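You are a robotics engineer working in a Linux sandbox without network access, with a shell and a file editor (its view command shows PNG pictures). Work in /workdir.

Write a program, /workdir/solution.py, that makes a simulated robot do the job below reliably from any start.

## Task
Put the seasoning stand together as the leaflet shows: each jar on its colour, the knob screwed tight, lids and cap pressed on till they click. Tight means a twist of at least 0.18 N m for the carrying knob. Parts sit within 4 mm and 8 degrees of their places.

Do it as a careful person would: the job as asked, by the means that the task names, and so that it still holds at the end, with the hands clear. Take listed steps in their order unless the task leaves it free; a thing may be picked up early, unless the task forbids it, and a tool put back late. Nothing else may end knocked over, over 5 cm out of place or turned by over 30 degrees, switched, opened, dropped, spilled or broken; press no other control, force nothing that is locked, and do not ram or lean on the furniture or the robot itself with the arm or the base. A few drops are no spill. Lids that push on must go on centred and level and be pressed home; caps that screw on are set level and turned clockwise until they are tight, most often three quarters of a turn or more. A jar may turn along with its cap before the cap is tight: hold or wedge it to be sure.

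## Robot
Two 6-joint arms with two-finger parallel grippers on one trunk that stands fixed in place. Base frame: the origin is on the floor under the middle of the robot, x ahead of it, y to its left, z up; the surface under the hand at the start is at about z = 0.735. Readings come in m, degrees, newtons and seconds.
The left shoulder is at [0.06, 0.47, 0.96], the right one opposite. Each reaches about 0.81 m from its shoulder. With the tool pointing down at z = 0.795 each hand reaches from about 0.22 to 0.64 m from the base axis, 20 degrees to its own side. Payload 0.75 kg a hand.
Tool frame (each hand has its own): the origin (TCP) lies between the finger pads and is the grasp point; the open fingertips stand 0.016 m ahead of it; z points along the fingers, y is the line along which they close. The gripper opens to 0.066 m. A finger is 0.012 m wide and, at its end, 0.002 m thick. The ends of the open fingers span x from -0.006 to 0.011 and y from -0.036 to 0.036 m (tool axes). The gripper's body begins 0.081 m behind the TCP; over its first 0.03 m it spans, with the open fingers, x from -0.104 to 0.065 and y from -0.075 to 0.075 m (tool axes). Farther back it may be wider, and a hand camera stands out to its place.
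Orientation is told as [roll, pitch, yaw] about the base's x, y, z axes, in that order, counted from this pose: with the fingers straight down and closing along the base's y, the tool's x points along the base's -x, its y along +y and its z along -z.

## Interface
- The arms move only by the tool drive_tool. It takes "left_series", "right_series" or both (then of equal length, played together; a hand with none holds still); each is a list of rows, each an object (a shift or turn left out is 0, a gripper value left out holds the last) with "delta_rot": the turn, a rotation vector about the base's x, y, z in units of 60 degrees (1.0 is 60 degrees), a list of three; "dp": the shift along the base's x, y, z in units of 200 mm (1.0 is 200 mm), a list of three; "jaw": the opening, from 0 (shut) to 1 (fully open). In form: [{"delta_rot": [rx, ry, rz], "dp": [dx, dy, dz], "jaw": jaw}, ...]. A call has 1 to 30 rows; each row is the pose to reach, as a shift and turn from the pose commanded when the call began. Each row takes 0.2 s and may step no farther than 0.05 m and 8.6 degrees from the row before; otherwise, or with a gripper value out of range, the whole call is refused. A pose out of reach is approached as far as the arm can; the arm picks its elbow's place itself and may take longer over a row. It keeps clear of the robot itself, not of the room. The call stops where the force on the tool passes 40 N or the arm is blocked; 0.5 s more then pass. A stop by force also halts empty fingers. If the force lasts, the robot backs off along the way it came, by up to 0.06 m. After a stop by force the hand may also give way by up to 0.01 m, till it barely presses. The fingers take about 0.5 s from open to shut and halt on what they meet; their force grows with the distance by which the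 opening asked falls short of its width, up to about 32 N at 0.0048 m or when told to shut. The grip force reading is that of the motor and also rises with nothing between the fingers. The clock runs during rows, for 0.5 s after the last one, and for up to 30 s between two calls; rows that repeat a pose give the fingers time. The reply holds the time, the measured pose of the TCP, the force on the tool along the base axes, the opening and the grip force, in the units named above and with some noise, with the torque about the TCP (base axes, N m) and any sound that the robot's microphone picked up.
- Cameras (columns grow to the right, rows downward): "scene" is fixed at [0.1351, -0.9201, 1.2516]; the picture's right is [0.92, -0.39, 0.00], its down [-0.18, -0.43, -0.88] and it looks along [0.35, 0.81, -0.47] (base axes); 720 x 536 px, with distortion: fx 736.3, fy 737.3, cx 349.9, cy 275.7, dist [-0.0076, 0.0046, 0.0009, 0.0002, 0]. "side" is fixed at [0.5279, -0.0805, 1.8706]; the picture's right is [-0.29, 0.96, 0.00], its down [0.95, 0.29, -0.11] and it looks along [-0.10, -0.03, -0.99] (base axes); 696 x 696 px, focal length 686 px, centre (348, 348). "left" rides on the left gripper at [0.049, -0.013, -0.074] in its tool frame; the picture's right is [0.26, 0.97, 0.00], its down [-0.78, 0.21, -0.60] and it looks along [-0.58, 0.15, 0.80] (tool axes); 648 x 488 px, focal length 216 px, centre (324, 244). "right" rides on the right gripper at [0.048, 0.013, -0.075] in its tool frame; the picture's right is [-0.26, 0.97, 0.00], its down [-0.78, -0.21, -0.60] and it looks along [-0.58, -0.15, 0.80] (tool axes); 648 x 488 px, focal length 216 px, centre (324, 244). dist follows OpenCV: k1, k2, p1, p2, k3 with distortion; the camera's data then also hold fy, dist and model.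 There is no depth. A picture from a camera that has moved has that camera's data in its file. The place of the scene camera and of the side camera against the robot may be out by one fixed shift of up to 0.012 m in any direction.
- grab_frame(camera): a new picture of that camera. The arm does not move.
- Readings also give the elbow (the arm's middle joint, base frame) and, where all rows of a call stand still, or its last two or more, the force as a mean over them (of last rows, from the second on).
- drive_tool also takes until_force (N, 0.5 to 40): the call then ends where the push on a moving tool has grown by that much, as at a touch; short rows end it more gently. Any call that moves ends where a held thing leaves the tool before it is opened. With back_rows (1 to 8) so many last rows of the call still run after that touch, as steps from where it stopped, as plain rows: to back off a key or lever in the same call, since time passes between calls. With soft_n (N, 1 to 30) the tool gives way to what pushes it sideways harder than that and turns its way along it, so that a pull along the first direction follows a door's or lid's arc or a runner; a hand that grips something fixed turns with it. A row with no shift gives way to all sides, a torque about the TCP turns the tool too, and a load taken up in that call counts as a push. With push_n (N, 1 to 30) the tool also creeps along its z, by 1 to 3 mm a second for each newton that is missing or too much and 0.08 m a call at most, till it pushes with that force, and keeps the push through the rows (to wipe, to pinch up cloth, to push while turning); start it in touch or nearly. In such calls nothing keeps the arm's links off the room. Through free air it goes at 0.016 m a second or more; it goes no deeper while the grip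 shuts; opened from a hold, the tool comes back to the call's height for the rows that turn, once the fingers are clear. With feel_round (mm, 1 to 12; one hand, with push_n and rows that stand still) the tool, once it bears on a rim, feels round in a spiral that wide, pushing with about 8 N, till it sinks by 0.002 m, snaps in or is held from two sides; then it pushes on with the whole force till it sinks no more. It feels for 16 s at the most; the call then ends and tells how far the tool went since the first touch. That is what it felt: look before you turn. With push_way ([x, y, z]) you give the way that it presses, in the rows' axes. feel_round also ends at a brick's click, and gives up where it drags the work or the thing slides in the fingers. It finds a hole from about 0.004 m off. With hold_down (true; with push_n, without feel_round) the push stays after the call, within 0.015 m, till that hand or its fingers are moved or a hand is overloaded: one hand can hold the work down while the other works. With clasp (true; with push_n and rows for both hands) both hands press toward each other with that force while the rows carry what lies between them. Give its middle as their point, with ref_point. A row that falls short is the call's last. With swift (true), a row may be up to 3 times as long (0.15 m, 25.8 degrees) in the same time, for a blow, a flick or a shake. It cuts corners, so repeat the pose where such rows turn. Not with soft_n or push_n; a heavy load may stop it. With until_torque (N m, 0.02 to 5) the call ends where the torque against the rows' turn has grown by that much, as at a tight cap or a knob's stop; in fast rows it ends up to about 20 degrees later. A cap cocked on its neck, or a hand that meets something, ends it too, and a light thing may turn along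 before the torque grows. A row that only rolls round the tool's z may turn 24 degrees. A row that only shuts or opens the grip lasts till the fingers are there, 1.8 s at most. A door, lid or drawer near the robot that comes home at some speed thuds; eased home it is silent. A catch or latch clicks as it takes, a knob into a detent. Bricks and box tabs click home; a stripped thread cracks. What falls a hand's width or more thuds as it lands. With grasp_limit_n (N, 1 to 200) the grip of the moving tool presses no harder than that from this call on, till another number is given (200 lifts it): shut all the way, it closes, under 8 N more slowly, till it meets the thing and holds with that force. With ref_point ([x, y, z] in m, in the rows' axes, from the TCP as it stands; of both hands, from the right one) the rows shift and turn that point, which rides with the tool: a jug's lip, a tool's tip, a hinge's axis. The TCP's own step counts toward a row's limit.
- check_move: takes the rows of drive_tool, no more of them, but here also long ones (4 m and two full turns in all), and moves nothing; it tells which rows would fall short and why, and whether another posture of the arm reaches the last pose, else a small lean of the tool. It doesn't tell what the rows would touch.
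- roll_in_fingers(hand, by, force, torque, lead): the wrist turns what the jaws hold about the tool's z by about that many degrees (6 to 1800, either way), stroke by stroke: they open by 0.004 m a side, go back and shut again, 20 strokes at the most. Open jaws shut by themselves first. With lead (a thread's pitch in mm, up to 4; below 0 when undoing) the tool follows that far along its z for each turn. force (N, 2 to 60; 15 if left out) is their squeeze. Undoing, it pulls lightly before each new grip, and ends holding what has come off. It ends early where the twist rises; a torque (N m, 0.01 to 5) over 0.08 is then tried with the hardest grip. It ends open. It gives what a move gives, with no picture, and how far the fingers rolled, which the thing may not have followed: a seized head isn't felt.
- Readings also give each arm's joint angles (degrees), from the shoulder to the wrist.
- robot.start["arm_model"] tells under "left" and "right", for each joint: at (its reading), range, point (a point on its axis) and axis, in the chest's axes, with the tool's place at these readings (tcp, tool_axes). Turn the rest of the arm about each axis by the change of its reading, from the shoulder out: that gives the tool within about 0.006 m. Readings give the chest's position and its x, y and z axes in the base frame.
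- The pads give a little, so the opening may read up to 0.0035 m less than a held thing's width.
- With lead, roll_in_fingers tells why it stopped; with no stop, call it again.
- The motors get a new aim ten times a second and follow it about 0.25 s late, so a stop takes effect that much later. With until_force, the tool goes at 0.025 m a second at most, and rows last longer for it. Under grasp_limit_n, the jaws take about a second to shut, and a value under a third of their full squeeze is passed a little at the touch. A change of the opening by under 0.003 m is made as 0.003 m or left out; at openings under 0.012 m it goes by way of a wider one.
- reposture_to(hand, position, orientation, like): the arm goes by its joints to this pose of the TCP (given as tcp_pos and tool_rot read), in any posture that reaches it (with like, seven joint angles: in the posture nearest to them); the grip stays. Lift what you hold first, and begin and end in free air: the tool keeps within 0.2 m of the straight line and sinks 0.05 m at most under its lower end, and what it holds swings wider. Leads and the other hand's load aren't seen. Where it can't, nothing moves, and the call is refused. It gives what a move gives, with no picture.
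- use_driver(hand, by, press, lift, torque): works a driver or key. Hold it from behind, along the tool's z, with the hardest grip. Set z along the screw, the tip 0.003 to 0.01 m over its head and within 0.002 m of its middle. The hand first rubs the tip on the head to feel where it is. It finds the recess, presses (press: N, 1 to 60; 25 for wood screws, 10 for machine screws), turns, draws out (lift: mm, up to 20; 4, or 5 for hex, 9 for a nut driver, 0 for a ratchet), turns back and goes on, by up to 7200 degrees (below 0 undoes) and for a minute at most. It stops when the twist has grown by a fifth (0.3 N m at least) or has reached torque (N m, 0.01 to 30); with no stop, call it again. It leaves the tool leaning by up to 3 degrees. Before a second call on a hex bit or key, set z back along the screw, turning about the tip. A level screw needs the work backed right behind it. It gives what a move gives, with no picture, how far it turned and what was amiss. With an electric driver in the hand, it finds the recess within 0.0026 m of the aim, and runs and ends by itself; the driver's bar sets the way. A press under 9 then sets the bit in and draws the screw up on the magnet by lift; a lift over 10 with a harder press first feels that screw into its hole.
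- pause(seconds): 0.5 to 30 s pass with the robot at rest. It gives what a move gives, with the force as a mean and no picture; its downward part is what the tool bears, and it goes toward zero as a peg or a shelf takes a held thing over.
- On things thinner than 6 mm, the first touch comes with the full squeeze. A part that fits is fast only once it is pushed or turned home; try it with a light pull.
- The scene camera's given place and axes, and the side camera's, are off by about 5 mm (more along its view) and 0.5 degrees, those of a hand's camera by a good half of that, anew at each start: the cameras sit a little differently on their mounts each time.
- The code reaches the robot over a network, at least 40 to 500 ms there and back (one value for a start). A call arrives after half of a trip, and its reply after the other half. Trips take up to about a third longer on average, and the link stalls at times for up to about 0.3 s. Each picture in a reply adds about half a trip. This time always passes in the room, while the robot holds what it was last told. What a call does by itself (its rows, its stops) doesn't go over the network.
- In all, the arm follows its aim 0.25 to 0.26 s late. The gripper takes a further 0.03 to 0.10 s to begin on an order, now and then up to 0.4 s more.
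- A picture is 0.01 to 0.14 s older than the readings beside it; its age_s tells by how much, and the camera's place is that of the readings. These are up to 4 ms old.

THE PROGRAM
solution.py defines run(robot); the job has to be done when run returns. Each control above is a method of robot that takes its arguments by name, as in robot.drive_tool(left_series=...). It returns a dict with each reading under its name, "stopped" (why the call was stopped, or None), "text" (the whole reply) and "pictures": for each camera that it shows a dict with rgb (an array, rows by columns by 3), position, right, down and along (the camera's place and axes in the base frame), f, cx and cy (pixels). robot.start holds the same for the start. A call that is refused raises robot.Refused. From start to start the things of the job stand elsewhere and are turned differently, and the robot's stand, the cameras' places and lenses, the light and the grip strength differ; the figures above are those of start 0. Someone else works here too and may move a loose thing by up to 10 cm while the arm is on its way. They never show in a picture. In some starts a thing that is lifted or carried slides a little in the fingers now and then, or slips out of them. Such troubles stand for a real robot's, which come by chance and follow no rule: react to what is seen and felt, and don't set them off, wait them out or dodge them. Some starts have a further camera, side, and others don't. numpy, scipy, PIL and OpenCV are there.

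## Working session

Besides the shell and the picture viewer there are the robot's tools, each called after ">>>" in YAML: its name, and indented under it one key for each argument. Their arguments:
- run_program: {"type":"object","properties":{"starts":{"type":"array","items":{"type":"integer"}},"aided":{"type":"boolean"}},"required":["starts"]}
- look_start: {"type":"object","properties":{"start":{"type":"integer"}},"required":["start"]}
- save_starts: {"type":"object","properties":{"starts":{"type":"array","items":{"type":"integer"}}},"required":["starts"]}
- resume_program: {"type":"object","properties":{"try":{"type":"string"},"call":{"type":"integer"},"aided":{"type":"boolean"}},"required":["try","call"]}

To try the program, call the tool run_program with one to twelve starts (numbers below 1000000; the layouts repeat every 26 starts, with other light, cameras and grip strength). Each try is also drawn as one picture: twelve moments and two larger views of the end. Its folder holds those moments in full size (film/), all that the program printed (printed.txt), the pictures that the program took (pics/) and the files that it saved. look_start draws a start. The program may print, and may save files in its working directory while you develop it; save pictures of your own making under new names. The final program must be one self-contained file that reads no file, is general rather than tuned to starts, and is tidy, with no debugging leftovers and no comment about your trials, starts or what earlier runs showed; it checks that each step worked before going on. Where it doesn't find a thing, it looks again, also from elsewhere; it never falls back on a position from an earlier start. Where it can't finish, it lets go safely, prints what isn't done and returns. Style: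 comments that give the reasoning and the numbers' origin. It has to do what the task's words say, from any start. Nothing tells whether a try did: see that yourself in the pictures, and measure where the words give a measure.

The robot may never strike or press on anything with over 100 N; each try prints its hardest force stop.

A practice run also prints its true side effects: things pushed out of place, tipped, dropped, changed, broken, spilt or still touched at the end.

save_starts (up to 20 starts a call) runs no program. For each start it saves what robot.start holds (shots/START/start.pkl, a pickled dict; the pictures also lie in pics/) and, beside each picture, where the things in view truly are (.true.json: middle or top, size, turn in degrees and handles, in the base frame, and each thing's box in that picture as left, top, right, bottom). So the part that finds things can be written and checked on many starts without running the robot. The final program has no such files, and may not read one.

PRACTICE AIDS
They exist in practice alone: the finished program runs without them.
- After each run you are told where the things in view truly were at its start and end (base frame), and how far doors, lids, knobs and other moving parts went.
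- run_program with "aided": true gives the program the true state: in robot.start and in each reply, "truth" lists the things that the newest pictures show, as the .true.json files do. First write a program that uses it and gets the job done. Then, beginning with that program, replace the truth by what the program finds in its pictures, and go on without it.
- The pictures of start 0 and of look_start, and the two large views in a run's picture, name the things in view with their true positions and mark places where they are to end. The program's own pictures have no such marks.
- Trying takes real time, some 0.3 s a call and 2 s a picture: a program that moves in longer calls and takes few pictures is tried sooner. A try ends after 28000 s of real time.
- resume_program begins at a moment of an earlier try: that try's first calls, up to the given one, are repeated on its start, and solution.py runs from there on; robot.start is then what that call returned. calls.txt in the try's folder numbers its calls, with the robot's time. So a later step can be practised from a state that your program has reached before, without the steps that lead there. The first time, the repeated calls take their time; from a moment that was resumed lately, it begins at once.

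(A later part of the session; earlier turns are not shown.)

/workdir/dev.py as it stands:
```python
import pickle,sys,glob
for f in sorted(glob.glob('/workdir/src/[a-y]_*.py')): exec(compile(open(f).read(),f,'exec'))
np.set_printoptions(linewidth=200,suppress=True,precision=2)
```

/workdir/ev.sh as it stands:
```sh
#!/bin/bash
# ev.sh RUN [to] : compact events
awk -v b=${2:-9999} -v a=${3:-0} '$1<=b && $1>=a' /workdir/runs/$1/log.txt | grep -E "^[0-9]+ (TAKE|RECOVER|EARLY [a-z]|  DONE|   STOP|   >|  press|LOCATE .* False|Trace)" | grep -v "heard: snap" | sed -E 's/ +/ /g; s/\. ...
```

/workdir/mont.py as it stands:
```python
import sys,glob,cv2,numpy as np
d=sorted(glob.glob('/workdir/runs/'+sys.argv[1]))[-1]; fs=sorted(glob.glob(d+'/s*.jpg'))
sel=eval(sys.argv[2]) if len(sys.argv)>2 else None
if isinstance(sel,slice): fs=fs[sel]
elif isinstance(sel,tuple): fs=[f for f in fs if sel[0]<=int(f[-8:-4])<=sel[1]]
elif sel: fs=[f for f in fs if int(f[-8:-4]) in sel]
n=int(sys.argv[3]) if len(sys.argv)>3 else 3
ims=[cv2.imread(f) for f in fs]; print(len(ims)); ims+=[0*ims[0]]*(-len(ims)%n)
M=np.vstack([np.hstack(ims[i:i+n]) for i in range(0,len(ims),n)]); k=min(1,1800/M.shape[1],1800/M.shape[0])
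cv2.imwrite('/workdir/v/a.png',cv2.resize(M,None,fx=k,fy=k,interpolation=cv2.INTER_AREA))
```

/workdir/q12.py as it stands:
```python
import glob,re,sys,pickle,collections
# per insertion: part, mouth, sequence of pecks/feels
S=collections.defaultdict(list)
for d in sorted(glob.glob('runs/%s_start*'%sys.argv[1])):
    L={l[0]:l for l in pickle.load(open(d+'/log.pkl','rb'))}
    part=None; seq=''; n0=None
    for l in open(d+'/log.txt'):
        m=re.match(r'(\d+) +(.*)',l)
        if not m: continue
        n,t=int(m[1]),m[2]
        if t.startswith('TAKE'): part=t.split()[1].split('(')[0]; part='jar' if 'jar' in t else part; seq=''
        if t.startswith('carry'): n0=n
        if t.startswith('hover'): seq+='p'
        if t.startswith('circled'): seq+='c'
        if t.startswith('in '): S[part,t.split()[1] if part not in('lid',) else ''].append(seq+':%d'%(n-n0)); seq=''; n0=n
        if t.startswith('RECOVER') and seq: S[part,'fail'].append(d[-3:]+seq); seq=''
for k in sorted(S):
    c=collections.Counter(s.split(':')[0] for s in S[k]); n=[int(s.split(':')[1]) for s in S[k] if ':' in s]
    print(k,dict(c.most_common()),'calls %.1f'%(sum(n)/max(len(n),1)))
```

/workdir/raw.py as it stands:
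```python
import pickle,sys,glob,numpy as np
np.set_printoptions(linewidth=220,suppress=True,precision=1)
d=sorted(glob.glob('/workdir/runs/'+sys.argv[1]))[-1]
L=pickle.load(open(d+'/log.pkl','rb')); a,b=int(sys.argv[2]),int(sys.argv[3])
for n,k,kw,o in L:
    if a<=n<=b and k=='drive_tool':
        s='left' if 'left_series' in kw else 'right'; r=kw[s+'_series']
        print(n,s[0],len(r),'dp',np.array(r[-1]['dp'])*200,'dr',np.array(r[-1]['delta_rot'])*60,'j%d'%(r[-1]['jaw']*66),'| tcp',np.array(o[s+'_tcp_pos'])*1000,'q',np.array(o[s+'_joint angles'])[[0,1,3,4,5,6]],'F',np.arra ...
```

>>> run_program:
  starts: [131,133,135,136,138,140,141,142,144,146,149,150]
  aided: true

```text
start 131: the program ran to its end; ended at 1175 s after 877 calls; force stops 0; side effects: none; picture: runs/021_start131/film.png
truly, at the start (base frame, m): bamboo spacer middle [0.362, -0.197, 0.75], turned -116.0 degrees; bamboo guard plate middle [0.595, 0.229, 0.763], turned -90.0 degrees; chilli jar middle [0.364, -0.262, 0.77], turned 75.0 degrees; sugar jar middle [0.443, -0.444, 0.78], turned -144.0 degrees; peanut jar middle [0.528, -0.311, 0.78], turned -90.0 degrees; pickle jar middle [0.543, -0.403, 0.78], turned -154.0 degrees; bamboo spoon middle [0.445, 0.319, 0.796], turned -90.0 degrees; bamboo spoon middle [0.445, 0.259, 0.796], turned -90.0 degrees; bamboo spoon middle [0.445, 0.199, 0.796], turned -90.0 degrees; bamboo spoon middle [0.445, 0.139, 0.796], turned -90.0 degrees; toothpick pot middle [0.66, 0.057, 0.78], turned -99.0 degrees; carrying knob middle [0.51, -0.231, 0.79], turned -90.0 degrees; jar lid middle [0.643, -0.126, 0.757], turned 10.0 degrees; jar lid middle [0.624, -0.234, 0.757], turned -157.0 degrees; jar lid middle [0.625, -0.311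, 0.757], turned -90.0 degrees; jar lid middle [0.634, -0.454, 0.757], turned -115.0 degrees
truly, at the end (base frame, m): bamboo spacer middle [0.479, -0.056, 0.78], turned -173.0 degrees; bamboo guard plate middle [0.479, -0.054, 0.797], turned -91.0 degrees; chilli jar middle [0.445, 0.002, 0.79], turned 76.0 degrees; sugar jar middle [0.444, -0.11, 0.79], turned -99.0 degrees; peanut jar middle [0.515, 0.0, 0.79], turned -46.0 degrees; pickle jar middle [0.514, -0.112, 0.79], turned -93.0 degrees; bamboo spoon middle [0.444, 0.054, 0.806], turned -91.0 degrees; bamboo spoon middle [0.514, 0.053, 0.806], turned -91.0 degrees; bamboo spoon middle [0.443, -0.162, 0.806], turned -91.0 degrees; bamboo spoon middle [0.513, -0.163, 0.806], turned -90.0 degrees; toothpick pot middle [0.434, -0.054, 0.79], turned -150.0 degrees; carrying knob middle [0.479, -0.055, 0.845], turned -87.0 degrees; jar lid middle [0.444, -0.11, 0.83], turned 17.0 degrees; jar lid middle [0.445, 0.002, 0.83], turned -135.0 degrees; jar lid middle [0.514, -0.112, 0.83], turned -72.0 degrees; jar lid middle [0.515, 0.0, 0.83], turned -42.0 degrees
done 17 calls 877 real 3394 cpu 253

start 133: the program ran to its end; ended at 1750 s after 945 calls; force stops 0; side effects: none; picture: runs/021_start133/film.png
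truly, at the start (base frame, m): bamboo spacer middle [0.539, -0.298, 0.76], turned 65.0 degrees; bamboo guard plate middle [0.595, 0.229, 0.763], turned -90.0 degrees; chilli jar middle [0.455, -0.276, 0.78], turned -16.0 degrees; sugar jar middle [0.454, -0.459, 0.78], turned -159.0 degrees; peanut jar middle [0.356, -0.207, 0.77], turned -116.0 degrees; pickle jar middle [0.528, -0.401, 0.78], turned -90.0 degrees; bamboo spoon middle [0.445, 0.319, 0.796], turned -90.0 degrees; bamboo spoon middle [0.445, 0.259, 0.796], turned -90.0 degrees; bamboo spoon middle [0.445, 0.199, 0.796], turned -90.0 degrees; bamboo spoon middle [0.445, 0.139, 0.796], turned -90.0 degrees; toothpick pot middle [0.613, -0.036, 0.78], turned -72.0 degrees; carrying knob middle [0.55, -0.235, 0.76], turned -166.0 degrees; jar lid middle [0.618, -0.142, 0.757], turned 28.0 degrees; jar lid middle [0.625, -0.221, 0.757], turned -90.0 degrees; jar lid middle [0.649, -0.312, 0.757], turned 0.0 degrees; jar lid middle [0.612, -0.446, 0.757], turned -150.0 degrees
truly, at the end (base frame, m): bamboo spacer middle [0.48, -0.056, 0.78], turned 101.0 degrees; bamboo guard plate middle [0.48, -0.055, 0.797], turned -90.0 degrees; chilli jar middle [0.445, 0.0, 0.79], turned -65.0 degrees; sugar jar middle [0.444, -0.112, 0.79], turned -118.0 degrees; peanut jar middle [0.513, 0.001, 0.79], turned -101.0 degrees; pickle jar middle [0.515, -0.111, 0.79], turned -11.0 degrees; bamboo spoon middle [0.443, 0.053, 0.806], turned -90.0 degrees; bamboo spoon middle [0.513, 0.053, 0.806], turned -90.0 degrees; bamboo spoon middle [0.446, -0.163, 0.806], turned -90.0 degrees; bamboo spoon middle [0.515, -0.163, 0.806], turned -90.0 degrees; toothpick pot middle [0.577, 0.041, 0.758], turned -32.0 degrees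; carrying knob middle [0.479, -0.056, 0.845], turned 124.0 degrees; jar lid middle [0.444, -0.112, 0.83], turned 41.0 degrees; jar lid middle [0.445, 0.0, 0.83], turned -67.0 degrees; jar lid middle [0.515, -0.111, 0.83], turned 12.0 degrees; jar lid middle [0.513, 0.001, 0.83], turned -179.0 degrees
Setback: the fingers didn't close on the pot as they should
Setback: no pot is known within reach
done 15 calls 945 real 4131 cpu 305

start 135: the program ran to its end; ended at 1471 s after 1015 calls; force stops 0; side effects: none; picture: runs/021_start135/film.png
truly, at the start (base frame, m): bamboo spacer middle [0.491, -0.22, 0.76], turned 40.0 degrees; bamboo guard plate middle [0.595, 0.229, 0.763], turned -90.0 degrees; chilli jar middle [0.343, -0.257, 0.77], turned -78.0 degrees; sugar jar middle [0.405, -0.436, 0.78], turned 107.0 degrees; peanut jar middle [0.543, -0.326, 0.78], turned -34.0 degrees; pickle jar middle [0.522, -0.428, 0.78], turned -86.0 degrees; bamboo spoon middle [0.445, 0.319, 0.796], turned -90.0 degrees; bamboo spoon middle [0.445, 0.259, 0.796], turned -90.0 degrees; bamboo spoon middle [0.445, 0.199, 0.796], turned -90.0 degrees; bamboo spoon middle [0.445, 0.139, 0.796], turned -90.0 degrees; toothpick pot middle [0.702, 0.152, 0.77], turned 177.0 degrees; carrying knob middle [0.559, -0.225, 0.76], turned 128.0 degrees; jar lid middle [0.625, -0.131, 0.757], turned -90.0 degrees; jar lid middle [0.625, -0.221, 0.757], turned -90.0 degrees; jar lid middle [0.625, -0.311, 0.757], turned -90.0 degrees; jar lid middle [0.642, -0.449, 0.757], turned -21.0 degrees
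truly, at the end (base frame, m): bamboo spacer middle [0.473, -0.063, 0.78], turned 55.0 degrees; bamboo guard plate middle [0.473, -0.063, 0.797], turned -98.0 degrees; chilli jar middle [0.447, -0.002, 0.79], turned -100.0 degrees; sugar jar middle [0.431, -0.112, 0.79], turned 126.0 degrees; peanut jar middle [0.516, -0.012, 0.79], turned -2.0 degrees; pickle jar middle [0.5, -0.124, 0.79], turned 0.0 degrees; bamboo spoon middle [0.523, 0.04, 0.806], turned -95.0 degrees; bamboo spoon middle [0.453, 0.05, 0.806], turned -98.0 degrees; bamboo spoon middle [0.425, -0.164, 0.806], turned -98.0 degrees; bamboo spoon middle [0.494, -0.174, 0.806], turned -98.0 degrees; toothpick pot middle [0.429, -0.057, 0.79], turned -161.0 degrees; carrying knob middle [0.474, -0.063, 0.845], turned 158.0 degrees; jar lid middle [0.431, -0.112, 0.83], turned -75.0 degrees; jar lid middle [0.447, -0.002, 0.83], turned -78.0 degrees; jar lid middle [0.5, -0.124, 0.83], turned -71.0 degrees; jar lid middle [0.516, -0.012, 0.83], turned 52.0 degrees
Setback: the chilli jar isn't seen where it was
Setback: no pot is known within reach
Setback: the left hand doesn't get round the pot
done 17 calls 1015 real 3762 cpu 300

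start 136: the program ran to its end; ended at 1495 s after 877 calls; force stops 0; side effects: none; picture: runs/021_start136/film.png
truly, at the start (base frame, m): bamboo spacer middle [0.509, -0.352, 0.76], turned -95.0 degrees; bamboo guard plate middle [0.595, 0.229, 0.763], turned -90.0 degrees; chilli jar middle [0.435, -0.377, 0.78], turned 170.0 degrees; sugar jar middle [0.453, -0.464, 0.78], turned 170.0 degrees; peanut jar middle [0.325, -0.217, 0.76], turned 80.0 degrees; pickle jar middle [0.532, -0.454, 0.78], turned 177.0 degrees; bamboo spoon middle [0.445, 0.319, 0.796], turned -90.0 degrees; bamboo spoon middle [0.445, 0.259, 0.796], turned -90.0 degrees; bamboo spoon middle [0.445, 0.199, 0.796], turned -90.0 degrees; bamboo spoon middle [0.445, 0.139, 0.796], turned -90.0 degrees; toothpick pot middle [0.66, 0.013, 0.78], turned 114.0 degrees; carrying knob middle [0.53, -0.242, 0.76], turned -136.0 degrees; jar lid middle [0.625, -0.131, 0.757], turned -90.0 degrees; jar lid middle [0.625, -0.221, 0.757], turned -90.0 degrees; jar lid middle [0.62, -0.481, 0.756], turned -71.0 degrees; jar lid middle [0.644, -0.398, 0.757], turned 7.0 degrees
truly, at the end (base frame, m): bamboo spacer middle [0.473, -0.058, 0.78], turned -59.0 degrees; bamboo guard plate middle [0.474, -0.057, 0.797], turned -95.0 degrees; chilli jar middle [0.443, 0.001, 0.79], turned -180.0 degrees; sugar jar middle [0.434, -0.111, 0.79], turned -147.0 degrees; peanut jar middle [0.512, -0.005, 0.79], turned -157.0 degrees; pickle jar middle [0.504, -0.116, 0.79], turned -96.0 degrees; bamboo spoon middle [0.446, 0.053, 0.806], turned -94.0 degrees; bamboo spoon middle [0.516, 0.048, 0.806], turned -94.0 degrees; bamboo spoon middle [0.432, -0.163, 0.806], turned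 -94.0 degrees; bamboo spoon middle [0.5, -0.168, 0.806], turned -94.0 degrees; toothpick pot middle [0.429, -0.054, 0.79], turned 160.0 degrees; carrying knob middle [0.474, -0.058, 0.845], turned 94.0 degrees; jar lid middle [0.434, -0.111, 0.83], turned -83.0 degrees; jar lid middle [0.443, 0.001, 0.83], turned -75.0 degrees; jar lid middle [0.512, -0.005, 0.83], turned 39.0 degrees; jar lid middle [0.504, -0.116, 0.83], turned 36.0 degrees
Setback: the cap isn't seen where it was
done 17 calls 877 real 3824 cpu 266

start 138: the program ran to its end; ended at 1525 s after 825 calls; force stops 0; side effects: none; picture: runs/021_start138/film.png
truly, at the start (base frame, m): bamboo spacer middle [0.448, -0.234, 0.76], turned -4.0 degrees; bamboo guard plate middle [0.595, 0.229, 0.763], turned -90.0 degrees; chilli jar middle [0.44, -0.311, 0.78], turned -90.0 degrees; sugar jar middle [0.425, -0.444, 0.78], turned 5.0 degrees; peanut jar middle [0.326, -0.224, 0.76], turned -96.0 degrees; pickle jar middle [0.523, -0.341, 0.78], turned -163.0 degrees; bamboo spoon middle [0.445, 0.319, 0.796], turned -90.0 degrees; bamboo spoon middle [0.445, 0.259, 0.796], turned -90.0 degrees; bamboo spoon middle [0.445, 0.199, 0.796], turned -90.0 degrees; bamboo spoon middle [0.445, 0.139, 0.796], turned -90.0 degrees; toothpick pot middle [0.643, 0.025, 0.78], turned -2.0 degrees; carrying knob middle [0.51, -0.231, 0.79], turned -90.0 degrees; jar lid middle [0.625, -0.131, 0.757], turned -90.0 degrees; jar lid middle [0.625, -0.221, 0.757], turned -90.0 degrees; jar lid middle [0.621, -0.334, 0.757], turned -3.0 degrees; jar lid middle [0.587, -0.448, 0.757], turned -81.0 degrees
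truly, at the end (base frame, m): bamboo spacer middle [0.453, -0.074, 0.78], turned 80.0 degrees; bamboo guard plate middle [0.453, -0.075, 0.797], turned -93.0 degrees; chilli jar middle [0.421, -0.017, 0.79], turned -146.0 degrees; sugar jar middle [0.416, -0.128, 0.79], turned 50.0 degrees; peanut jar middle [0.493, -0.02, 0.79], turned -147.0 degrees; pickle jar middle [0.485, -0.131, 0.79], turned -98.0 degrees; bamboo spoon middle [0.425, 0.035, 0.806], turned -94.0 degrees; bamboo spoon middle [0.495, 0.032, 0.806], turned -92.0 degrees; bamboo spoon middle [0.414, -0.18, 0.806], turned -93.0 degrees; bamboo spoon middle [0.482, -0.185, 0.806], turned -93.0 degrees; toothpick pot middle [0.408, -0.071, 0.79], turned -52.0 degrees; carrying knob middle [0.454, -0.074, 0.845], turned -101.0 degrees; jar lid middle [0.416, -0.128, 0.83], turned -70.0 degrees; jar lid middle [0.421, -0.017, 0.83], turned -79.0 degrees; jar lid middle [0.485, -0.131, 0.83], turned 20.0 degrees; jar lid middle [0.493, -0.02, 0.83], turned -37.0 degrees
Setback: the peanut jar doesn't go in
done 17 calls 825 real 3791 cpu 249

start 140: the program ran to its end; ended at 1537 s after 943 calls; force stops 0; side effects: none; picture: runs/021_start140/film.png
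truly, at the start (base frame, m): bamboo spacer middle [0.377, -0.173, 0.75], turned 110.0 degrees; bamboo guard plate middle [0.595, 0.279, 0.763], turned -90.0 degrees; chilli jar middle [0.346, -0.293, 0.77], turned 160.0 degrees; sugar jar middle [0.474, -0.454, 0.774], turned -173.0 degrees; peanut jar middle [0.449, -0.195, 0.78], turned 176.0 degrees; pickle jar middle [0.533, -0.372, 0.78], turned -127.0 degrees; bamboo spoon middle [0.445, 0.369, 0.796], turned -90.0 degrees; bamboo spoon middle [0.445, 0.309, 0.796], turned -90.0 degrees; bamboo spoon middle [0.445, 0.249, 0.796], turned -90.0 degrees; bamboo spoon middle [0.445, 0.189, 0.796], turned -90.0 degrees; toothpick pot middle [0.615, 0.109, 0.78], turned 158.0 degrees; carrying knob middle [0.538, -0.178, 0.76], turned 148.0 degrees; jar lid middle [0.625, -0.081, 0.757], turned -90.0 degrees; jar lid middle [0.625, -0.171, 0.757], turned -90.0 degrees; jar lid middle [0.625, -0.261, 0.757], turned -90.0 degrees; jar lid middle [0.628, -0.405, 0.757], turned -31.0 degrees
truly, at the end (base frame, m): bamboo spacer middle [0.47, -0.015, 0.78], turned 158.0 degrees; bamboo guard plate middle [0.47, -0.014, 0.797], turned -90.0 degrees; chilli jar middle [0.433, 0.041, 0.79], turned 34.0 degrees; sugar jar middle [0.435, -0.07, 0.79], turned -97.0 degrees; peanut jar middle [0.503, 0.042, 0.79], turned 167.0 degrees; pickle jar middle [0.503, -0.071, 0.79], turned -67.0 degrees; bamboo spoon middle [0.435, 0.094, 0.806], turned -90.0 degrees; bamboo spoon middle [0.504, 0.094, 0.806], turned -90.0 degrees; bamboo spoon middle [0.433, -0.122, 0.806], turned -90.0 degrees; bamboo spoon middle [0.503, -0.122, 0.806], turned -90.0 degrees; toothpick pot middle [0.424, -0.015, 0.79], turned 141.0 degrees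; carrying knob middle [0.469, -0.015, 0.845], turned 177.0 degrees; jar lid middle [0.435, -0.07, 0.83], turned -79.0 degrees; jar lid middle [0.433, 0.041, 0.83], turned -81.0 degrees; jar lid middle [0.503, -0.071, 0.83], turned -56.0 degrees; jar lid middle [0.503, 0.042, 0.83], turned 42.0 degrees
Setback: the pot has been moved
done 17 calls 943 real 3884 cpu 308

start 141: the program ran to its end; ended at 1337 s after 826 calls; force stops 0; side effects: none; picture: runs/021_start141/film.png
truly, at the start (base frame, m): bamboo spacer middle [0.375, -0.237, 0.745], turned -94.0 degrees; bamboo guard plate middle [0.595, 0.229, 0.763], turned -90.0 degrees; chilli jar middle [0.44, -0.311, 0.78], turned -90.0 degrees; sugar jar middle [0.416, -0.425, 0.78], turned -50.0 degrees; peanut jar middle [0.551, -0.315, 0.78], turned 99.0 degrees; pickle jar middle [0.532, -0.449, 0.78], turned -177.0 degrees; bamboo spoon middle [0.445, 0.319, 0.796], turned -90.0 degrees; bamboo spoon middle [0.445, 0.259, 0.796], turned -90.0 degrees; bamboo spoon middle [0.445, 0.199, 0.796], turned -90.0 degrees; bamboo spoon middle [0.445, 0.139, 0.796], turned -90.0 degrees; toothpick pot middle [0.654, 0.056, 0.78], turned 176.0 degrees; carrying knob middle [0.516, -0.249, 0.76], turned -90.0 degrees; jar lid middle [0.616, -0.093, 0.757], turned -136.0 degrees; jar lid middle [0.599, -0.232, 0.757], turned -65.0 degrees; jar lid middle [0.625, -0.311, 0.757], turned -90.0 degrees; jar lid middle [0.632, -0.464, 0.757], turned -165.0 degrees
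truly, at the end (base frame, m): bamboo spacer middle [0.481, -0.054, 0.78], turned -2.0 degrees; bamboo guard plate middle [0.482, -0.054, 0.797], turned -92.0 degrees; chilli jar middle [0.447, 0.002, 0.79], turned -121.0 degrees; sugar jar middle [0.444, -0.11, 0.79], turned -6.0 degrees; peanut jar middle [0.517, 0.001, 0.79], turned 143.0 degrees; pickle jar middle [0.516, -0.112, 0.79], turned -100.0 degrees; bamboo spoon middle [0.519, 0.052, 0.806], turned -92.0 degrees; bamboo spoon middle [0.449, 0.056, 0.807], turned -91.0 degrees; bamboo spoon middle [0.442, -0.161, 0.806], turned -92.0 degrees; bamboo spoon middle [0.513, -0.164, 0.806], turned -91.0 degrees; toothpick pot middle [0.435, -0.053, 0.79], turned 130.0 degrees; carrying knob middle [0.481, -0.054, 0.845], turned -60.0 degrees; jar lid middle [0.517, 0.001, 0.83], turned -69.0 degrees; jar lid middle [0.444, -0.11, 0.83], turned -38.0 degrees; jar lid middle [0.447, 0.002, 0.83], turned -56.0 degrees; jar lid middle [0.516, -0.112, 0.83], turned -90.0 degrees
done 17 calls 826 real 3599 cpu 266

start 142: the program ran to its end; ended at 1552 s after 879 calls; force stops 0; side effects: none; picture: runs/021_start142/film.png
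truly, at the start (base frame, m): bamboo spacer middle [0.487, -0.224, 0.76], turned 2.0 degrees; bamboo guard plate middle [0.595, 0.229, 0.763], turned -90.0 degrees; chilli jar middle [0.337, -0.267, 0.76], turned -87.0 degrees; sugar jar middle [0.432, -0.432, 0.78], turned -145.0 degrees; peanut jar middle [0.528, -0.311, 0.78], turned -90.0 degrees; pickle jar middle [0.535, -0.393, 0.78], turned 85.0 degrees; bamboo spoon middle [0.445, 0.319, 0.796], turned -90.0 degrees; bamboo spoon middle [0.445, 0.259, 0.796], turned -90.0 degrees; bamboo spoon middle [0.445, 0.199, 0.796], turned -90.0 degrees; bamboo spoon middle [0.445, 0.139, 0.796], turned -90.0 degrees; toothpick pot middle [0.628, 0.04, 0.78], turned -53.0 degrees; carrying knob middle [0.554, -0.223, 0.76], turned -127.0 degrees; jar lid middle [0.625, -0.131, 0.757], turned -90.0 degrees; jar lid middle [0.625, -0.221, 0.757], turned -90.0 degrees; jar lid middle [0.625, -0.311, 0.757], turned -90.0 degrees; jar lid middle [0.619, -0.447, 0.757], turned -138.0 degrees
truly, at the end (base frame, m): bamboo spacer middle [0.482, -0.057, 0.78], turned 15.0 degrees; bamboo guard plate middle [0.482, -0.056, 0.797], turned -90.0 degrees; chilli jar middle [0.447, -0.002, 0.79], turned 95.0 degrees; sugar jar middle [0.445, -0.114, 0.79], turned -104.0 degrees; peanut jar middle [0.516, -0.001, 0.79], turned -76.0 degrees; pickle jar middle [0.517, -0.114, 0.79], turned 157.0 degrees; bamboo spoon middle [0.447, 0.05, 0.806], turned -90.0 degrees; bamboo spoon middle [0.516, 0.052, 0.806], turned -90.0 degrees; bamboo spoon middle [0.445, -0.164, 0.806], turned -90.0 degrees; bamboo spoon middle [0.515, -0.165, 0.806], turned -90.0 degrees; toothpick pot middle [0.436, -0.056, 0.79], turned -6.0 degrees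; carrying knob middle [0.481, -0.057, 0.845], turned -109.0 degrees; jar lid middle [0.445, -0.114, 0.83], turned -84.0 degrees; jar lid middle [0.447, -0.002, 0.83], turned -73.0 degrees; jar lid middle [0.517, -0.114, 0.83], turned -72.0 degrees; jar lid middle [0.516, -0.001, 0.83], turned -73.0 degrees
Setback: the knob slipped out of the fingers
done 17 calls 879 real 3866 cpu 277

start 144: the program ran to its end; ended at 1454 s after 994 calls; force stops 0; side effects: none; picture: runs/021_start144/film.png
truly, at the start (base frame, m): bamboo spacer middle [0.44, -0.178, 0.76], turned -90.0 degrees; bamboo guard plate middle [0.595, 0.279, 0.763], turned -90.0 degrees; chilli jar middle [0.324, -0.208, 0.76], turned 83.0 degrees; sugar jar middle [0.407, -0.364, 0.78], turned -133.0 degrees; peanut jar middle [0.493, -0.26, 0.78], turned -174.0 degrees; pickle jar middle [0.553, -0.343, 0.78], turned 47.0 degrees; bamboo spoon middle [0.445, 0.369, 0.796], turned -90.0 degrees; bamboo spoon middle [0.445, 0.309, 0.796], turned -90.0 degrees; bamboo spoon middle [0.445, 0.249, 0.796], turned -90.0 degrees; bamboo spoon middle [0.445, 0.189, 0.796], turned -90.0 degrees; toothpick pot middle [0.703, 0.18, 0.77], turned 143.0 degrees; carrying knob middle [0.534, -0.169, 0.76], turned -24.0 degrees; jar lid middle [0.603, -0.092, 0.757], turned 161.0 degrees; jar lid middle [0.625, -0.171, 0.757], turned -90.0 degrees; jar lid middle [0.625, -0.261, 0.757], turned -90.0 degrees; jar lid middle [0.519, -0.435, 0.755], turned -155.0 degrees
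truly, at the end (base frame, m): bamboo spacer middle [0.48, -0.008, 0.78], turned -65.0 degrees; bamboo guard plate middle [0.48, -0.009, 0.797], turned -92.0 degrees; chilli jar middle [0.446, 0.048, 0.79], turned -8.0 degrees; sugar jar middle [0.443, -0.063, 0.79], turned -105.0 degrees; peanut jar middle [0.516, 0.047, 0.79], turned -143.0 degrees; pickle jar middle [0.511, -0.066, 0.79], turned 125.0 degrees; bamboo spoon middle [0.448, 0.101, 0.806], turned -92.0 degrees; bamboo spoon middle [0.518, 0.099, 0.806], turned -93.0 degrees; bamboo spoon middle [0.441, -0.114, 0.806], turned -92.0 degrees; bamboo spoon middle [0.51, -0.117, 0.806], turned -93.0 degrees; toothpick pot middle [0.435, -0.006, 0.79], turned 167.0 degrees; carrying knob middle [0.479, -0.008, 0.845], turned 142.0 degrees; jar lid middle [0.516, 0.047, 0.83], turned -48.0 degrees; jar lid middle [0.443, -0.063, 0.83], turned -78.0 degrees; jar lid middle [0.446, 0.048, 0.83], turned -61.0 degrees; jar lid middle [0.511, -0.066, 0.83], turned -80.0 degrees
Setback: the pickle jar isn't seen where it was
Setback: the left hand doesn't get round the pot
Setback: the cap doesn't reach its place as it is held now
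done 17 calls 994 real 3900 cpu 277

start 146: the program ran to its end; ended at 1428 s after 891 calls; force stops 0; side effects: none; picture: runs/021_start146/film.png
truly, at the start (base frame, m): bamboo spacer middle [0.457, -0.219, 0.76], turned 66.0 degrees; bamboo guard plate middle [0.595, 0.229, 0.763], turned -90.0 degrees; chilli jar middle [0.365, -0.333, 0.77], turned -147.0 degrees; sugar jar middle [0.425, -0.544, 0.76], turned -174.0 degrees; peanut jar middle [0.521, -0.352, 0.78], turned 163.0 degrees; pickle jar middle [0.53, -0.438, 0.78], turned -101.0 degrees; bamboo spoon middle [0.445, 0.319, 0.796], turned -90.0 degrees; bamboo spoon middle [0.445, 0.259, 0.796], turned -90.0 degrees; bamboo spoon middle [0.445, 0.199, 0.796], turned -90.0 degrees; bamboo spoon middle [0.445, 0.139, 0.796], turned -90.0 degrees; toothpick pot middle [0.624, 0.061, 0.78], turned 79.0 degrees; carrying knob middle [0.535, -0.237, 0.76], turned 56.0 degrees; jar lid middle [0.602, -0.101, 0.757], turned -169.0 degrees; jar lid middle [0.626, -0.209, 0.757], turned -1.0 degrees; jar lid middle [0.611, -0.319, 0.757], turned -128.0 degrees; jar lid middle [0.639, -0.484, 0.756], turned 134.0 degrees
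truly, at the end (base frame, m): bamboo spacer middle [0.48, -0.054, 0.78], turned 108.0 degrees; bamboo guard plate middle [0.48, -0.055, 0.797], turned -94.0 degrees; chilli jar middle [0.448, 0.003, 0.79], turned 108.0 degrees; sugar jar middle [0.443, -0.109, 0.79], turned -43.0 degrees; peanut jar middle [0.517, -0.001, 0.79], turned -165.0 degrees; pickle jar middle [0.511, -0.112, 0.79], turned -35.0 degrees; bamboo spoon middle [0.52, 0.052, 0.806], turned -91.0 degrees; bamboo spoon middle [0.45, 0.055, 0.807], turned -92.0 degrees; bamboo spoon middle [0.44, -0.162, 0.806], turned -92.0 degrees; bamboo spoon middle [0.509, -0.165, 0.806], turned -93.0 degrees; toothpick pot middle [0.434, -0.053, 0.79], turned 111.0 degrees; carrying knob middle [0.479, -0.055, 0.845], turned 156.0 degrees; jar lid middle [0.517, -0.001, 0.83], turned -122.0 degrees; jar lid middle [0.443, -0.109, 0.83], turned 14.0 degrees; jar lid middle [0.511, -0.112, 0.83], turned -110.0 degrees; jar lid middle [0.448, 0.003, 0.83], turned -156.0 degrees
Setback: the cap has been moved
Setback: the spacer isn't seen where it was
done 17 calls 891 real 3638 cpu 262

start 149: the program ran to its end; ended at 1244 s after 799 calls; force stops 0; side effects: none; picture: runs/021_start149/film.png
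truly, at the start (base frame, m): bamboo spacer middle [0.352, -0.267, 0.75], turned 10.0 degrees; bamboo guard plate middle [0.595, 0.179, 0.763], turned -90.0 degrees; chilli jar middle [0.356, -0.382, 0.77], turned -25.0 degrees; sugar jar middle [0.427, -0.509, 0.78], turned -116.0 degrees; peanut jar middle [0.518, -0.361, 0.78], turned -87.0 degrees; pickle jar middle [0.508, -0.449, 0.78], turned -26.0 degrees; bamboo spoon middle [0.445, 0.269, 0.796], turned -90.0 degrees; bamboo spoon middle [0.445, 0.209, 0.796], turned -90.0 degrees; bamboo spoon middle [0.445, 0.149, 0.796], turned -90.0 degrees; bamboo spoon middle [0.445, 0.089, 0.796], turned -90.0 degrees; toothpick pot middle [0.626, 0.012, 0.78], turned -179.0 degrees; carrying knob middle [0.52, -0.275, 0.76], turned -155.0 degrees; jar lid middle [0.625, -0.181, 0.757], turned -90.0 degrees; jar lid middle [0.624, -0.281, 0.757], turned 125.0 degrees; jar lid middle [0.613, -0.414, 0.757], turned -14.0 degrees; jar lid middle [0.609, -0.508, 0.757], turned 38.0 degrees
truly, at the end (base frame, m): bamboo spacer middle [0.482, -0.106, 0.78], turned 7.0 degrees; bamboo guard plate middle [0.482, -0.107, 0.797], turned -91.0 degrees; chilli jar middle [0.447, -0.051, 0.79], turned -63.0 degrees; sugar jar middle [0.447, -0.163, 0.79], turned -78.0 degrees; peanut jar middle [0.515, -0.05, 0.79], turned -55.0 degrees; pickle jar middle [0.515, -0.163, 0.79], turned 58.0 degrees; bamboo spoon middle [0.516, 0.003, 0.807], turned -93.0 degrees; bamboo spoon middle [0.446, 0.001, 0.806], turned -90.0 degrees; bamboo spoon middle [0.445, -0.214, 0.806], turned -90.0 degrees; bamboo spoon middle [0.515, -0.215, 0.806], turned -90.0 degrees; toothpick pot middle [0.436, -0.106, 0.79], turned -143.0 degrees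; carrying knob middle [0.481, -0.106, 0.845], turned 152.0 degrees; jar lid middle [0.447, -0.163, 0.83], turned -82.0 degrees; jar lid middle [0.447, -0.051, 0.83], turned 153.0 degrees; jar lid middle [0.515, -0.163, 0.83], turned 25.0 degrees; jar lid middle [0.515, -0.05, 0.83], turned 88.0 degrees
Setback: the peanut jar slipped out of the fingers
done 17 calls 799 real 3483 cpu 253

start 150: the program ran to its end; ended at 1421 s after 859 calls; force stops 0; side effects: none; picture: runs/021_start150/film.png
truly, at the start (base frame, m): bamboo spacer middle [0.363, -0.24, 0.75], turned -101.0 degrees; bamboo guard plate middle [0.595, 0.229, 0.763], turned -90.0 degrees; chilli jar middle [0.413, -0.311, 0.78], turned 106.0 degrees; sugar jar middle [0.434, -0.43, 0.78], turned 146.0 degrees; peanut jar middle [0.528, -0.311, 0.78], turned -90.0 degrees; pickle jar middle [0.528, -0.401, 0.78], turned -90.0 degrees; bamboo spoon middle [0.445, 0.319, 0.796], turned -90.0 degrees; bamboo spoon middle [0.445, 0.259, 0.796], turned -90.0 degrees; bamboo spoon middle [0.445, 0.199, 0.796], turned -90.0 degrees; bamboo spoon middle [0.445, 0.139, 0.796], turned -90.0 degrees; toothpick pot middle [0.596, 0.048, 0.78], turned -100.0 degrees; carrying knob middle [0.51, -0.231, 0.79], turned -90.0 degrees; jar lid middle [0.625, -0.131, 0.757], turned -90.0 degrees; jar lid middle [0.625, -0.221, 0.757], turned -90.0 degrees; jar lid middle [0.617, -0.328, 0.757], turned -165.0 degrees; jar lid middle [0.618, -0.446, 0.757], turned 128.0 degrees
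truly, at the end (base frame, m): bamboo spacer middle [0.473, -0.061, 0.78], turned -104.0 degrees; bamboo guard plate middle [0.472, -0.061, 0.797], turned -91.0 degrees; chilli jar middle [0.439, -0.005, 0.79], turned 83.0 degrees; sugar jar middle [0.437, -0.116, 0.79], turned -175.0 degrees; peanut jar middle [0.508, -0.006, 0.79], turned 19.0 degrees; pickle jar middle [0.507, -0.119, 0.79], turned -35.0 degrees; bamboo spoon middle [0.439, 0.047, 0.806], turned -90.0 degrees; bamboo spoon middle [0.509, 0.046, 0.806], turned -89.0 degrees; bamboo spoon middle [0.438, -0.17, 0.806], turned -90.0 degrees; bamboo spoon middle [0.508, -0.17, 0.806], turned -90.0 degrees; toothpick pot middle [0.428, -0.06, 0.79], turned -129.0 degrees; carrying knob middle [0.473, -0.061, 0.845], turned -86.0 degrees; jar lid middle [0.437, -0.116, 0.83], turned -100.0 degrees; jar lid middle [0.439, -0.005, 0.83], turned -60.0 degrees; jar lid middle [0.507, -0.119, 0.83], turned -152.0 degrees; jar lid middle [0.508, -0.006, 0.83], turned -142.0 degrees
Setback: no cap is known within reach
Setback: the peanut jar isn't seen where it was
done 17 calls 859 real 3773 cpu 271
```

```bash
cd /workdir && export OMP_NUM_THREADS=1 OPENBLAS_NUM_THREADS=1 && python q12.py 021; ./ev.sh 021_start133 9999 860; grep -E "EARLY" runs/021_start133/log.txt; sed -n '/TAKE pot/,$p' runs/021_start133/log.txt | cut -c1-150 | head -40
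```

```text
('cap', 'fail') {'144pcccpccc': 1} calls 0.0
('cap', 'pot') {'p': 9, 'pc': 1, 'pcc': 1} calls 10.4
('jar', 'base') {'p': 39, 'pc': 7, 'pcc': 2} calls 10.2
('jar', 'plate') {'p': 39, 'pc': 8, 'pcp': 1} calls 11.0
('knob', 'base') {'p': 6, 'pc': 3, 'pcccpcccpc': 1, 'pcc': 1, 'pcccp': 1} calls 16.3
('lid', '') {'p': 33, 'pc': 13, 'pcc': 2} calls 10.6
('plate', 'base') {'p': 8, 'pp': 3, 'ppp': 1} calls 12.4
('pot', 'base') {'p': 9, 'pcc': 1, 'pcccpc': 1} calls 14.4
('pot', 'plate') {'p': 9, 'pc': 1, 'pcc': 1} calls 10.8
('spacer', 'base') {'p': 7, 'pc': 5} calls 10.7
('spoon', 'base') {'p': 39, 'pc': 9} calls 11.2
('spoon', 'bench') {'p': 1} calls 17.0
('spoon', 'plate') {'p': 55, 'pc': 14, 'pcc': 1} calls 10.0
892 LOCATE pot False
892 RECOVER no pot is known within reach ['pot']
944 LOCATE pot False
30 EARLY cap
811 TAKE pot(z1.0): right at[ 0.  0. 66.] pitch 35 q[ 36.  60.  44.   9.  39. -21.] op 38 cost 4.7 to [431. -62. 758.] z1.0
814         look base 66/233 plate 94/98 bench 95/321 pot 82/141
816         look base 69/239 plate 92/124 bench 89/255 pot 77/149
818         look base 72/249 plate 85/180 bench 84/241 pot 77/184
825 RECOVER the fingers didn't close on the pot as they should ['pot']
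827         look base 74/356 plate 95/337 bench 94/512
829         look base 69/360 plate 97/165 bench 98/328
832         look base 70/438 plate 89/281 bench 97/269
834         look base 77/367 plate 88/396 bench 99/364
834   best pot 0.25
836         look base 70/328 plate 78/386 bench 97/327
838         look base 75/279 plate 85/302 bench 97/279
840         look base 78/268 plate 96/251 bench 93/266
840   best pot 0.20
840 LOCATE pot False
843         look base 78/434 plate 87/358 bench 98/378
845         look base 71/410 plate 92/232 bench 97/288
847         look base 78/249 plate 88/129 bench 98/362
849         look base 0/0 plate 0/0 bench 98/280
851         look base 88/107 plate 79/50 bench 95/158
853         look base 79/347 plate 87/346 bench 97/359
855         look base 81/104 plate 82/63 bench 98/211
857         look base 76/59 plate 70/55 bench 98/224
859         look base 78/445 plate 81/247 bench 97/332
861         look base 77/437 plate 83/396 bench 94/440
863         look base 79/381 plate 83/314 bench 92/420
865         look base 76/530 plate 79/261 bench 95/310
867         look base 74/61 plate 69/51 bench 93/201
869         look base 0/0 plate 0/0 bench 97/128
872         look base 77/347 plate 79/220 bench 94/546
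874         look base 88/75 plate 92/64 bench 91/476
876         look base 80/430 plate 95/270 bench 96/196
878         look base 72/419 plate 86/258 bench 97/285
880         look base 76/537 plate 76/238 bench 97/500
882         look base 0/0 plate 0/0 bench 95/326
884         look base 71/427 plate 72/152 bench 95/306
886         look base 77/559 plate 77/205 bench 95/558
886   best pot 0.27
888         look base 71/325 plate 78/403 bench 97/333
890         look base 71/285 plate 88/296 bench 96/277
```

```bash
cd /workdir && export OMP_NUM_THREADS=1 OPENBLAS_NUM_THREADS=1 && python raw.py 021_start133 812 826 | cut -c1-200; python mont.py 021_start133 "[814,816,818,827,829,832,836,838,840]" 3
```

```text
812 l 16 dp [-182.   268.1   93.5] dr [ 3.5  6.9 90.7] j27 | tcp [267.8 320.9 995.5] q [ 35.3 -18.3 121.5   0.6  76.5  41.1] F [ 4. -3.  2.] w27.7  
813 r 21 dp [ 328.7  393.1 -116.5] dr [ 13.3 -34.7  43.2] j38 | tcp [600.1 -52.3 867.9] q [ 35.9  52.   51.5   9.6  40.6 -21. ] F [-11.  -7.   1.] w38.5  
815 r 3 dp [ -1.1   3.1 -27.7] dr [-0.2  0.2  0.1] j38 | tcp [599.1 -48.3 839.5] q [ 36.3  54.8  51.4   9.9  38.3 -21.5] F [-10.  -9.   1.] w38.5  
817 r 3 dp [ 11.   10.5 -11.6] dr [ 0.6 -0.6 -0.3] j38 | tcp [612.8 -36.8 827.9] q [ 36.5  60.2  43.5   8.9  39.3 -20. ] F [-5. -4.  2.] w38.5  
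819 r 1 dp [ 1.3 -1.6  7.1] dr [-0.1 -0.   0.4] j38 | tcp [610.6 -37.8 826.2] q [ 36.5  60.2  43.5   8.9  40.1 -20.2] F [-5. -2. -0.] w38.5  
820 r 1 dp [-0.5  0.  -2.5] dr [-0.2  0.1  0. ] j38 | tcp [610.6 -37.6 828.2] q [ 36.5  60.2  43.2   8.9  40.5 -20.5] F [-10.  -8.   0.] w38.5  
821 r 1 dp [-0.8 -0.8  0.4] dr [-0.1  0.5 -0.3] j38 | tcp [610.1 -37.8 828.5] q [ 36.5  60.2  43.    8.9  40.9 -20.5] F [ 3.  2. -1.] w38.5  
822 r 1 dp [-0.4 -0.6 -0.2] dr [-0.2  0.2  0. ] j38 | tcp [609.6 -39.  827.7] q [ 36.5  60.2  43.    8.5  41.3 -19.8] F [-8. -6. -0.] w38.5  
823 r 2 dp [0. 0. 0.] dr [0. 0. 0.] j0 | tcp [610.3 -38.3 829.2] q [ 36.5  60.2  42.8   8.6  41.4 -19.8] F [2. 2. 0.] w0.0  
824 r 2 dp [0. 0. 0.] dr [0. 0. 0.] j38 | tcp [609.  -38.8 828.6] q [ 36.5  60.2  42.8   8.6  41.8 -19.8] F [-9. -8. -0.] w38.9  
825 r 7 dp [ -7.  -11.2  56. ] dr [ 0.5 -0.6 -0.3] j38 | tcp [598.3 -48.2 867.4] q [ 36.4  53.3  48.6   8.2  43.4 -19.6] F [ 1.  0. -4.] w38.9  
826 r 7 dp [-106.1  -77.7   57.2] dr [-12.7  15.6  -6.4] j66 | tcp [ 500.6 -125.8  940. ] q [37.5 31.2 69.4  1.6 62.5 -7.8] F [9. 6. 0.] w65.9  
9
```

View /workdir/v/a.png

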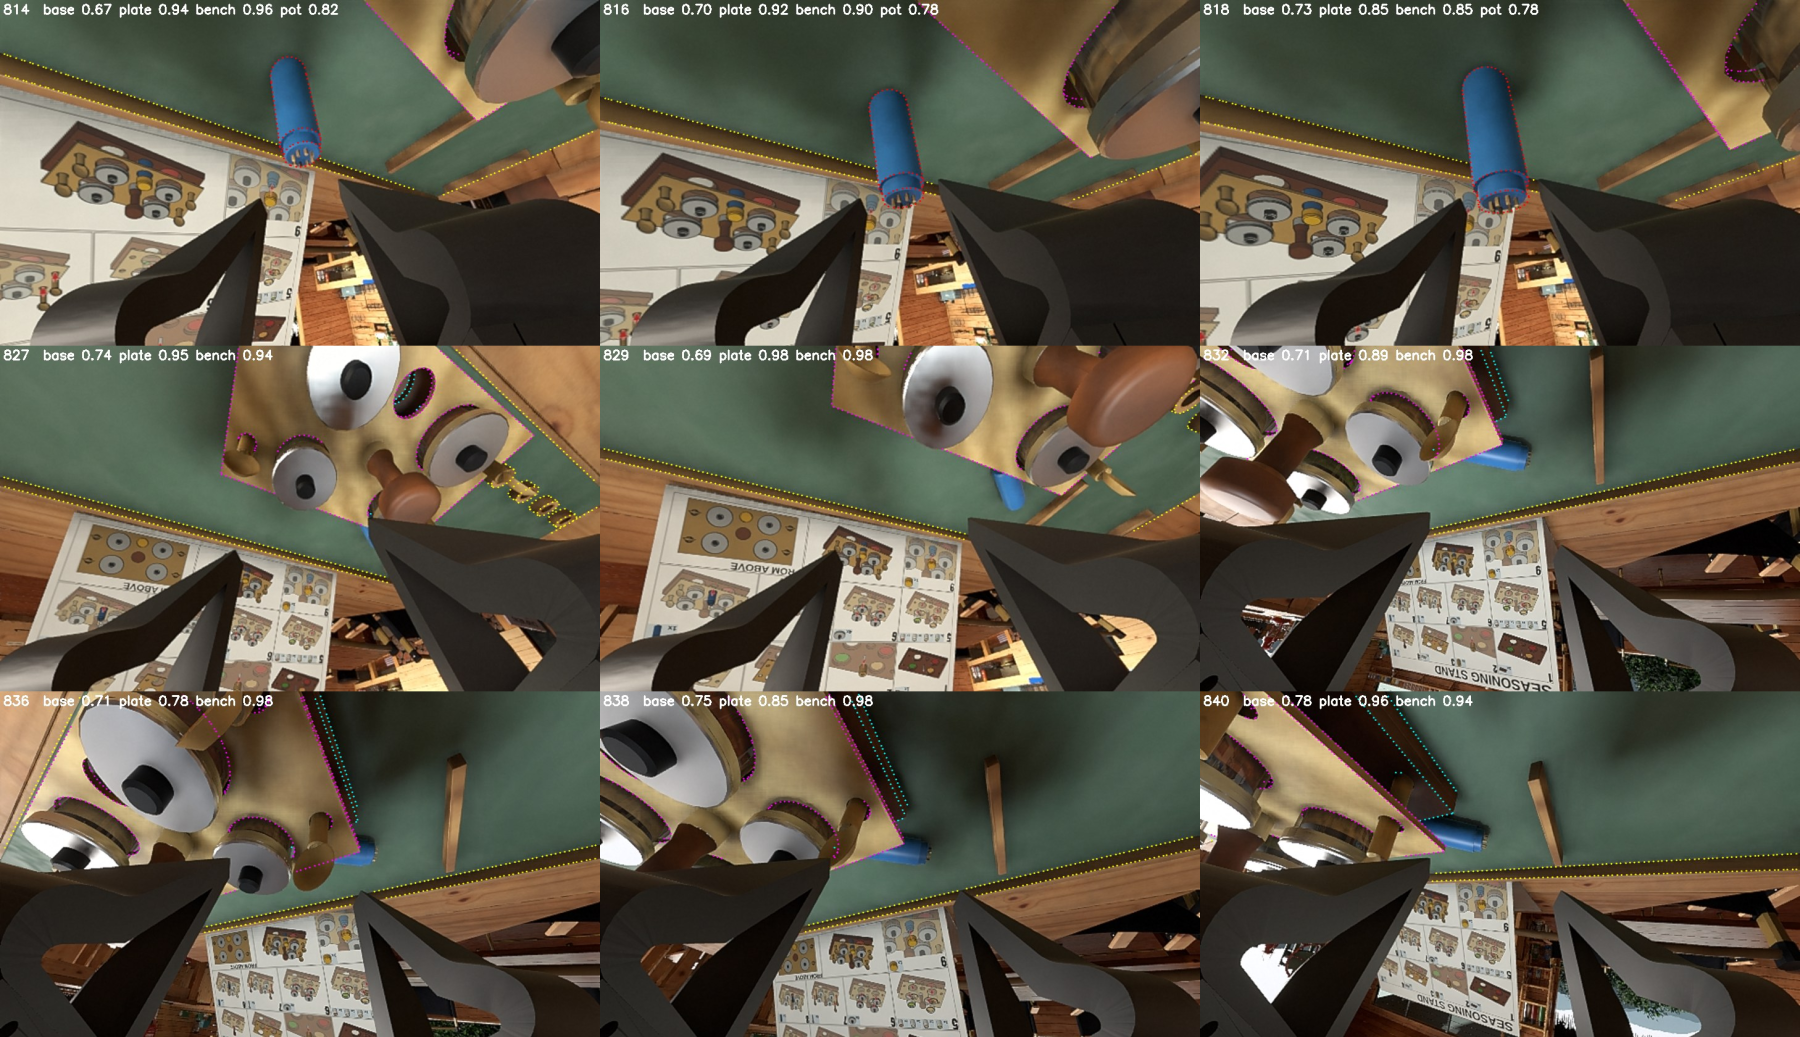

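```bash
cd /workdir && export OMP_NUM_THREADS=1 OPENBLAS_NUM_THREADS=1 && cat rp.py | head -40; ls runs/021_start133/*.state | tail -4; ls runs/021_start133/pics | sed -n '1,4p;$p'; python - <<'EOF'
import cv2,numpy as np
ims=[cv2.imread('runs/021_start133/s%04d.jpg'%n)[60:400,330:640] for n in (814,816,818)]
cv2.imwrite('v/a.png',cv2.resize(np.hstack(ims),None,fx=1.9,fy=1.9,interpolation=cv2.INTER_CUBIC))
EOF
```

```text
from dev import *
import dev,lib0,json,os,time
exec(open('/workdir/zdev.py').read(),dev.__dict__); dev.World.look=dev._look
from dev import *
def pic(d,n,cam):
    p=json.load(open(f'{d}/pics/{n:03d}_{cam}.json')); p['rgb']=cv2.imread(f'{d}/pics/{n:03d}_{cam}.png')[...,::-1]; return p
class Replay:
    "gives the logged pictures in turn; moves only advance to the readings of the next picture"
    def __init__(s,run):
        s.d=d='/workdir/runs/'+run; s.L=pickle.load(open(d+'/log.pkl','rb')); s.n=0
        s.start=pickle.load(open(d+'/start.pkl','rb')) if os.path.exists(d+'/start.pkl') else None
        s.shots=[l for l in s.L if l[1]=='grab_frame']
        s.num=dict(zip([l[0] for l in s.shots],sorted(k for k in (int(os.path.basename(f).split('_')[0]) for f in glob.glob(d+'/pics/*.json') if 'true' not in f) if k)))
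    def goto(s,W,l):
        a=getattr(W,l[2]['camera']); a.read([m for m in s.L if m[0]<l[0] and m[1]=='drive_tool' and a.side+'_series' in m[2]][-1][3]); s.n=l[0]; return a
    def grab_frame(s,camera): return {'pictures':{camera:pic(s.d,s.num[s.n],camera)}}
def start_of(R):
    # readings at the start were not logged: take the camera's place as the tool's
    st=dict(R.L[0][3]); st['pictures']={c:pic(R.d,0,c) for c in ('left','right','scene')}; return st
def replay_survey(run):
    R=Replay(run); R.start=start_of(R)
    for side in ('left','right'):   # seat the camera on the first picture of that hand instead
        l=next(l for l in R.shots if l[2]['camera']==side); R.start['pictures'][side]=pic(R.d,R.num[l[0]],side)
        R.start.update({k:v for k,v in [m for m in R.L if m[0]<l[0] and m[1]=='drive_tool' and side+'_series' in m[2]][-1][3].items() if k.startswith(side)})
    W=World(R)
    def lr(W,P,*a):
        V=[]
        for l in R.shots[:14 if run>"016" else 10]:
            v=W.look(R.goto(W,l)); V.append((v,inverse(W.bench.pose)@v.pose))
        for v,p in V: v.pose=W.bench.pose@p
        raise StopIteration([v for v,_ in V if v.placed])
    dev.look_round=lr
    try: survey(W)
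    except StopIteration as e: return W,e.args[0]
if __name__=='__main__':
  for run in sys.argv[1:]:
    t0=time.time(); W,V=replay_survey(run)
    print(run,' '.join('%s%d/%d/%d'%(v.arm.side[0],*[v.fits[t].share*100 for t in W.things[:3]]) for v in V),W.bench.pose[:2,3]/MM,'%.0fs'%(time.time()-t0))
    for v in V: v.arm=v.fits=None
    W.things=W.things[:3]
runs/021_start133/b0674.state
runs/021_start133/b0733.state
runs/021_start133/b0764.state
runs/021_start133/b0811.state
000_left.json
000_left.png
000_right.json
000_right.png
998_left.png
```

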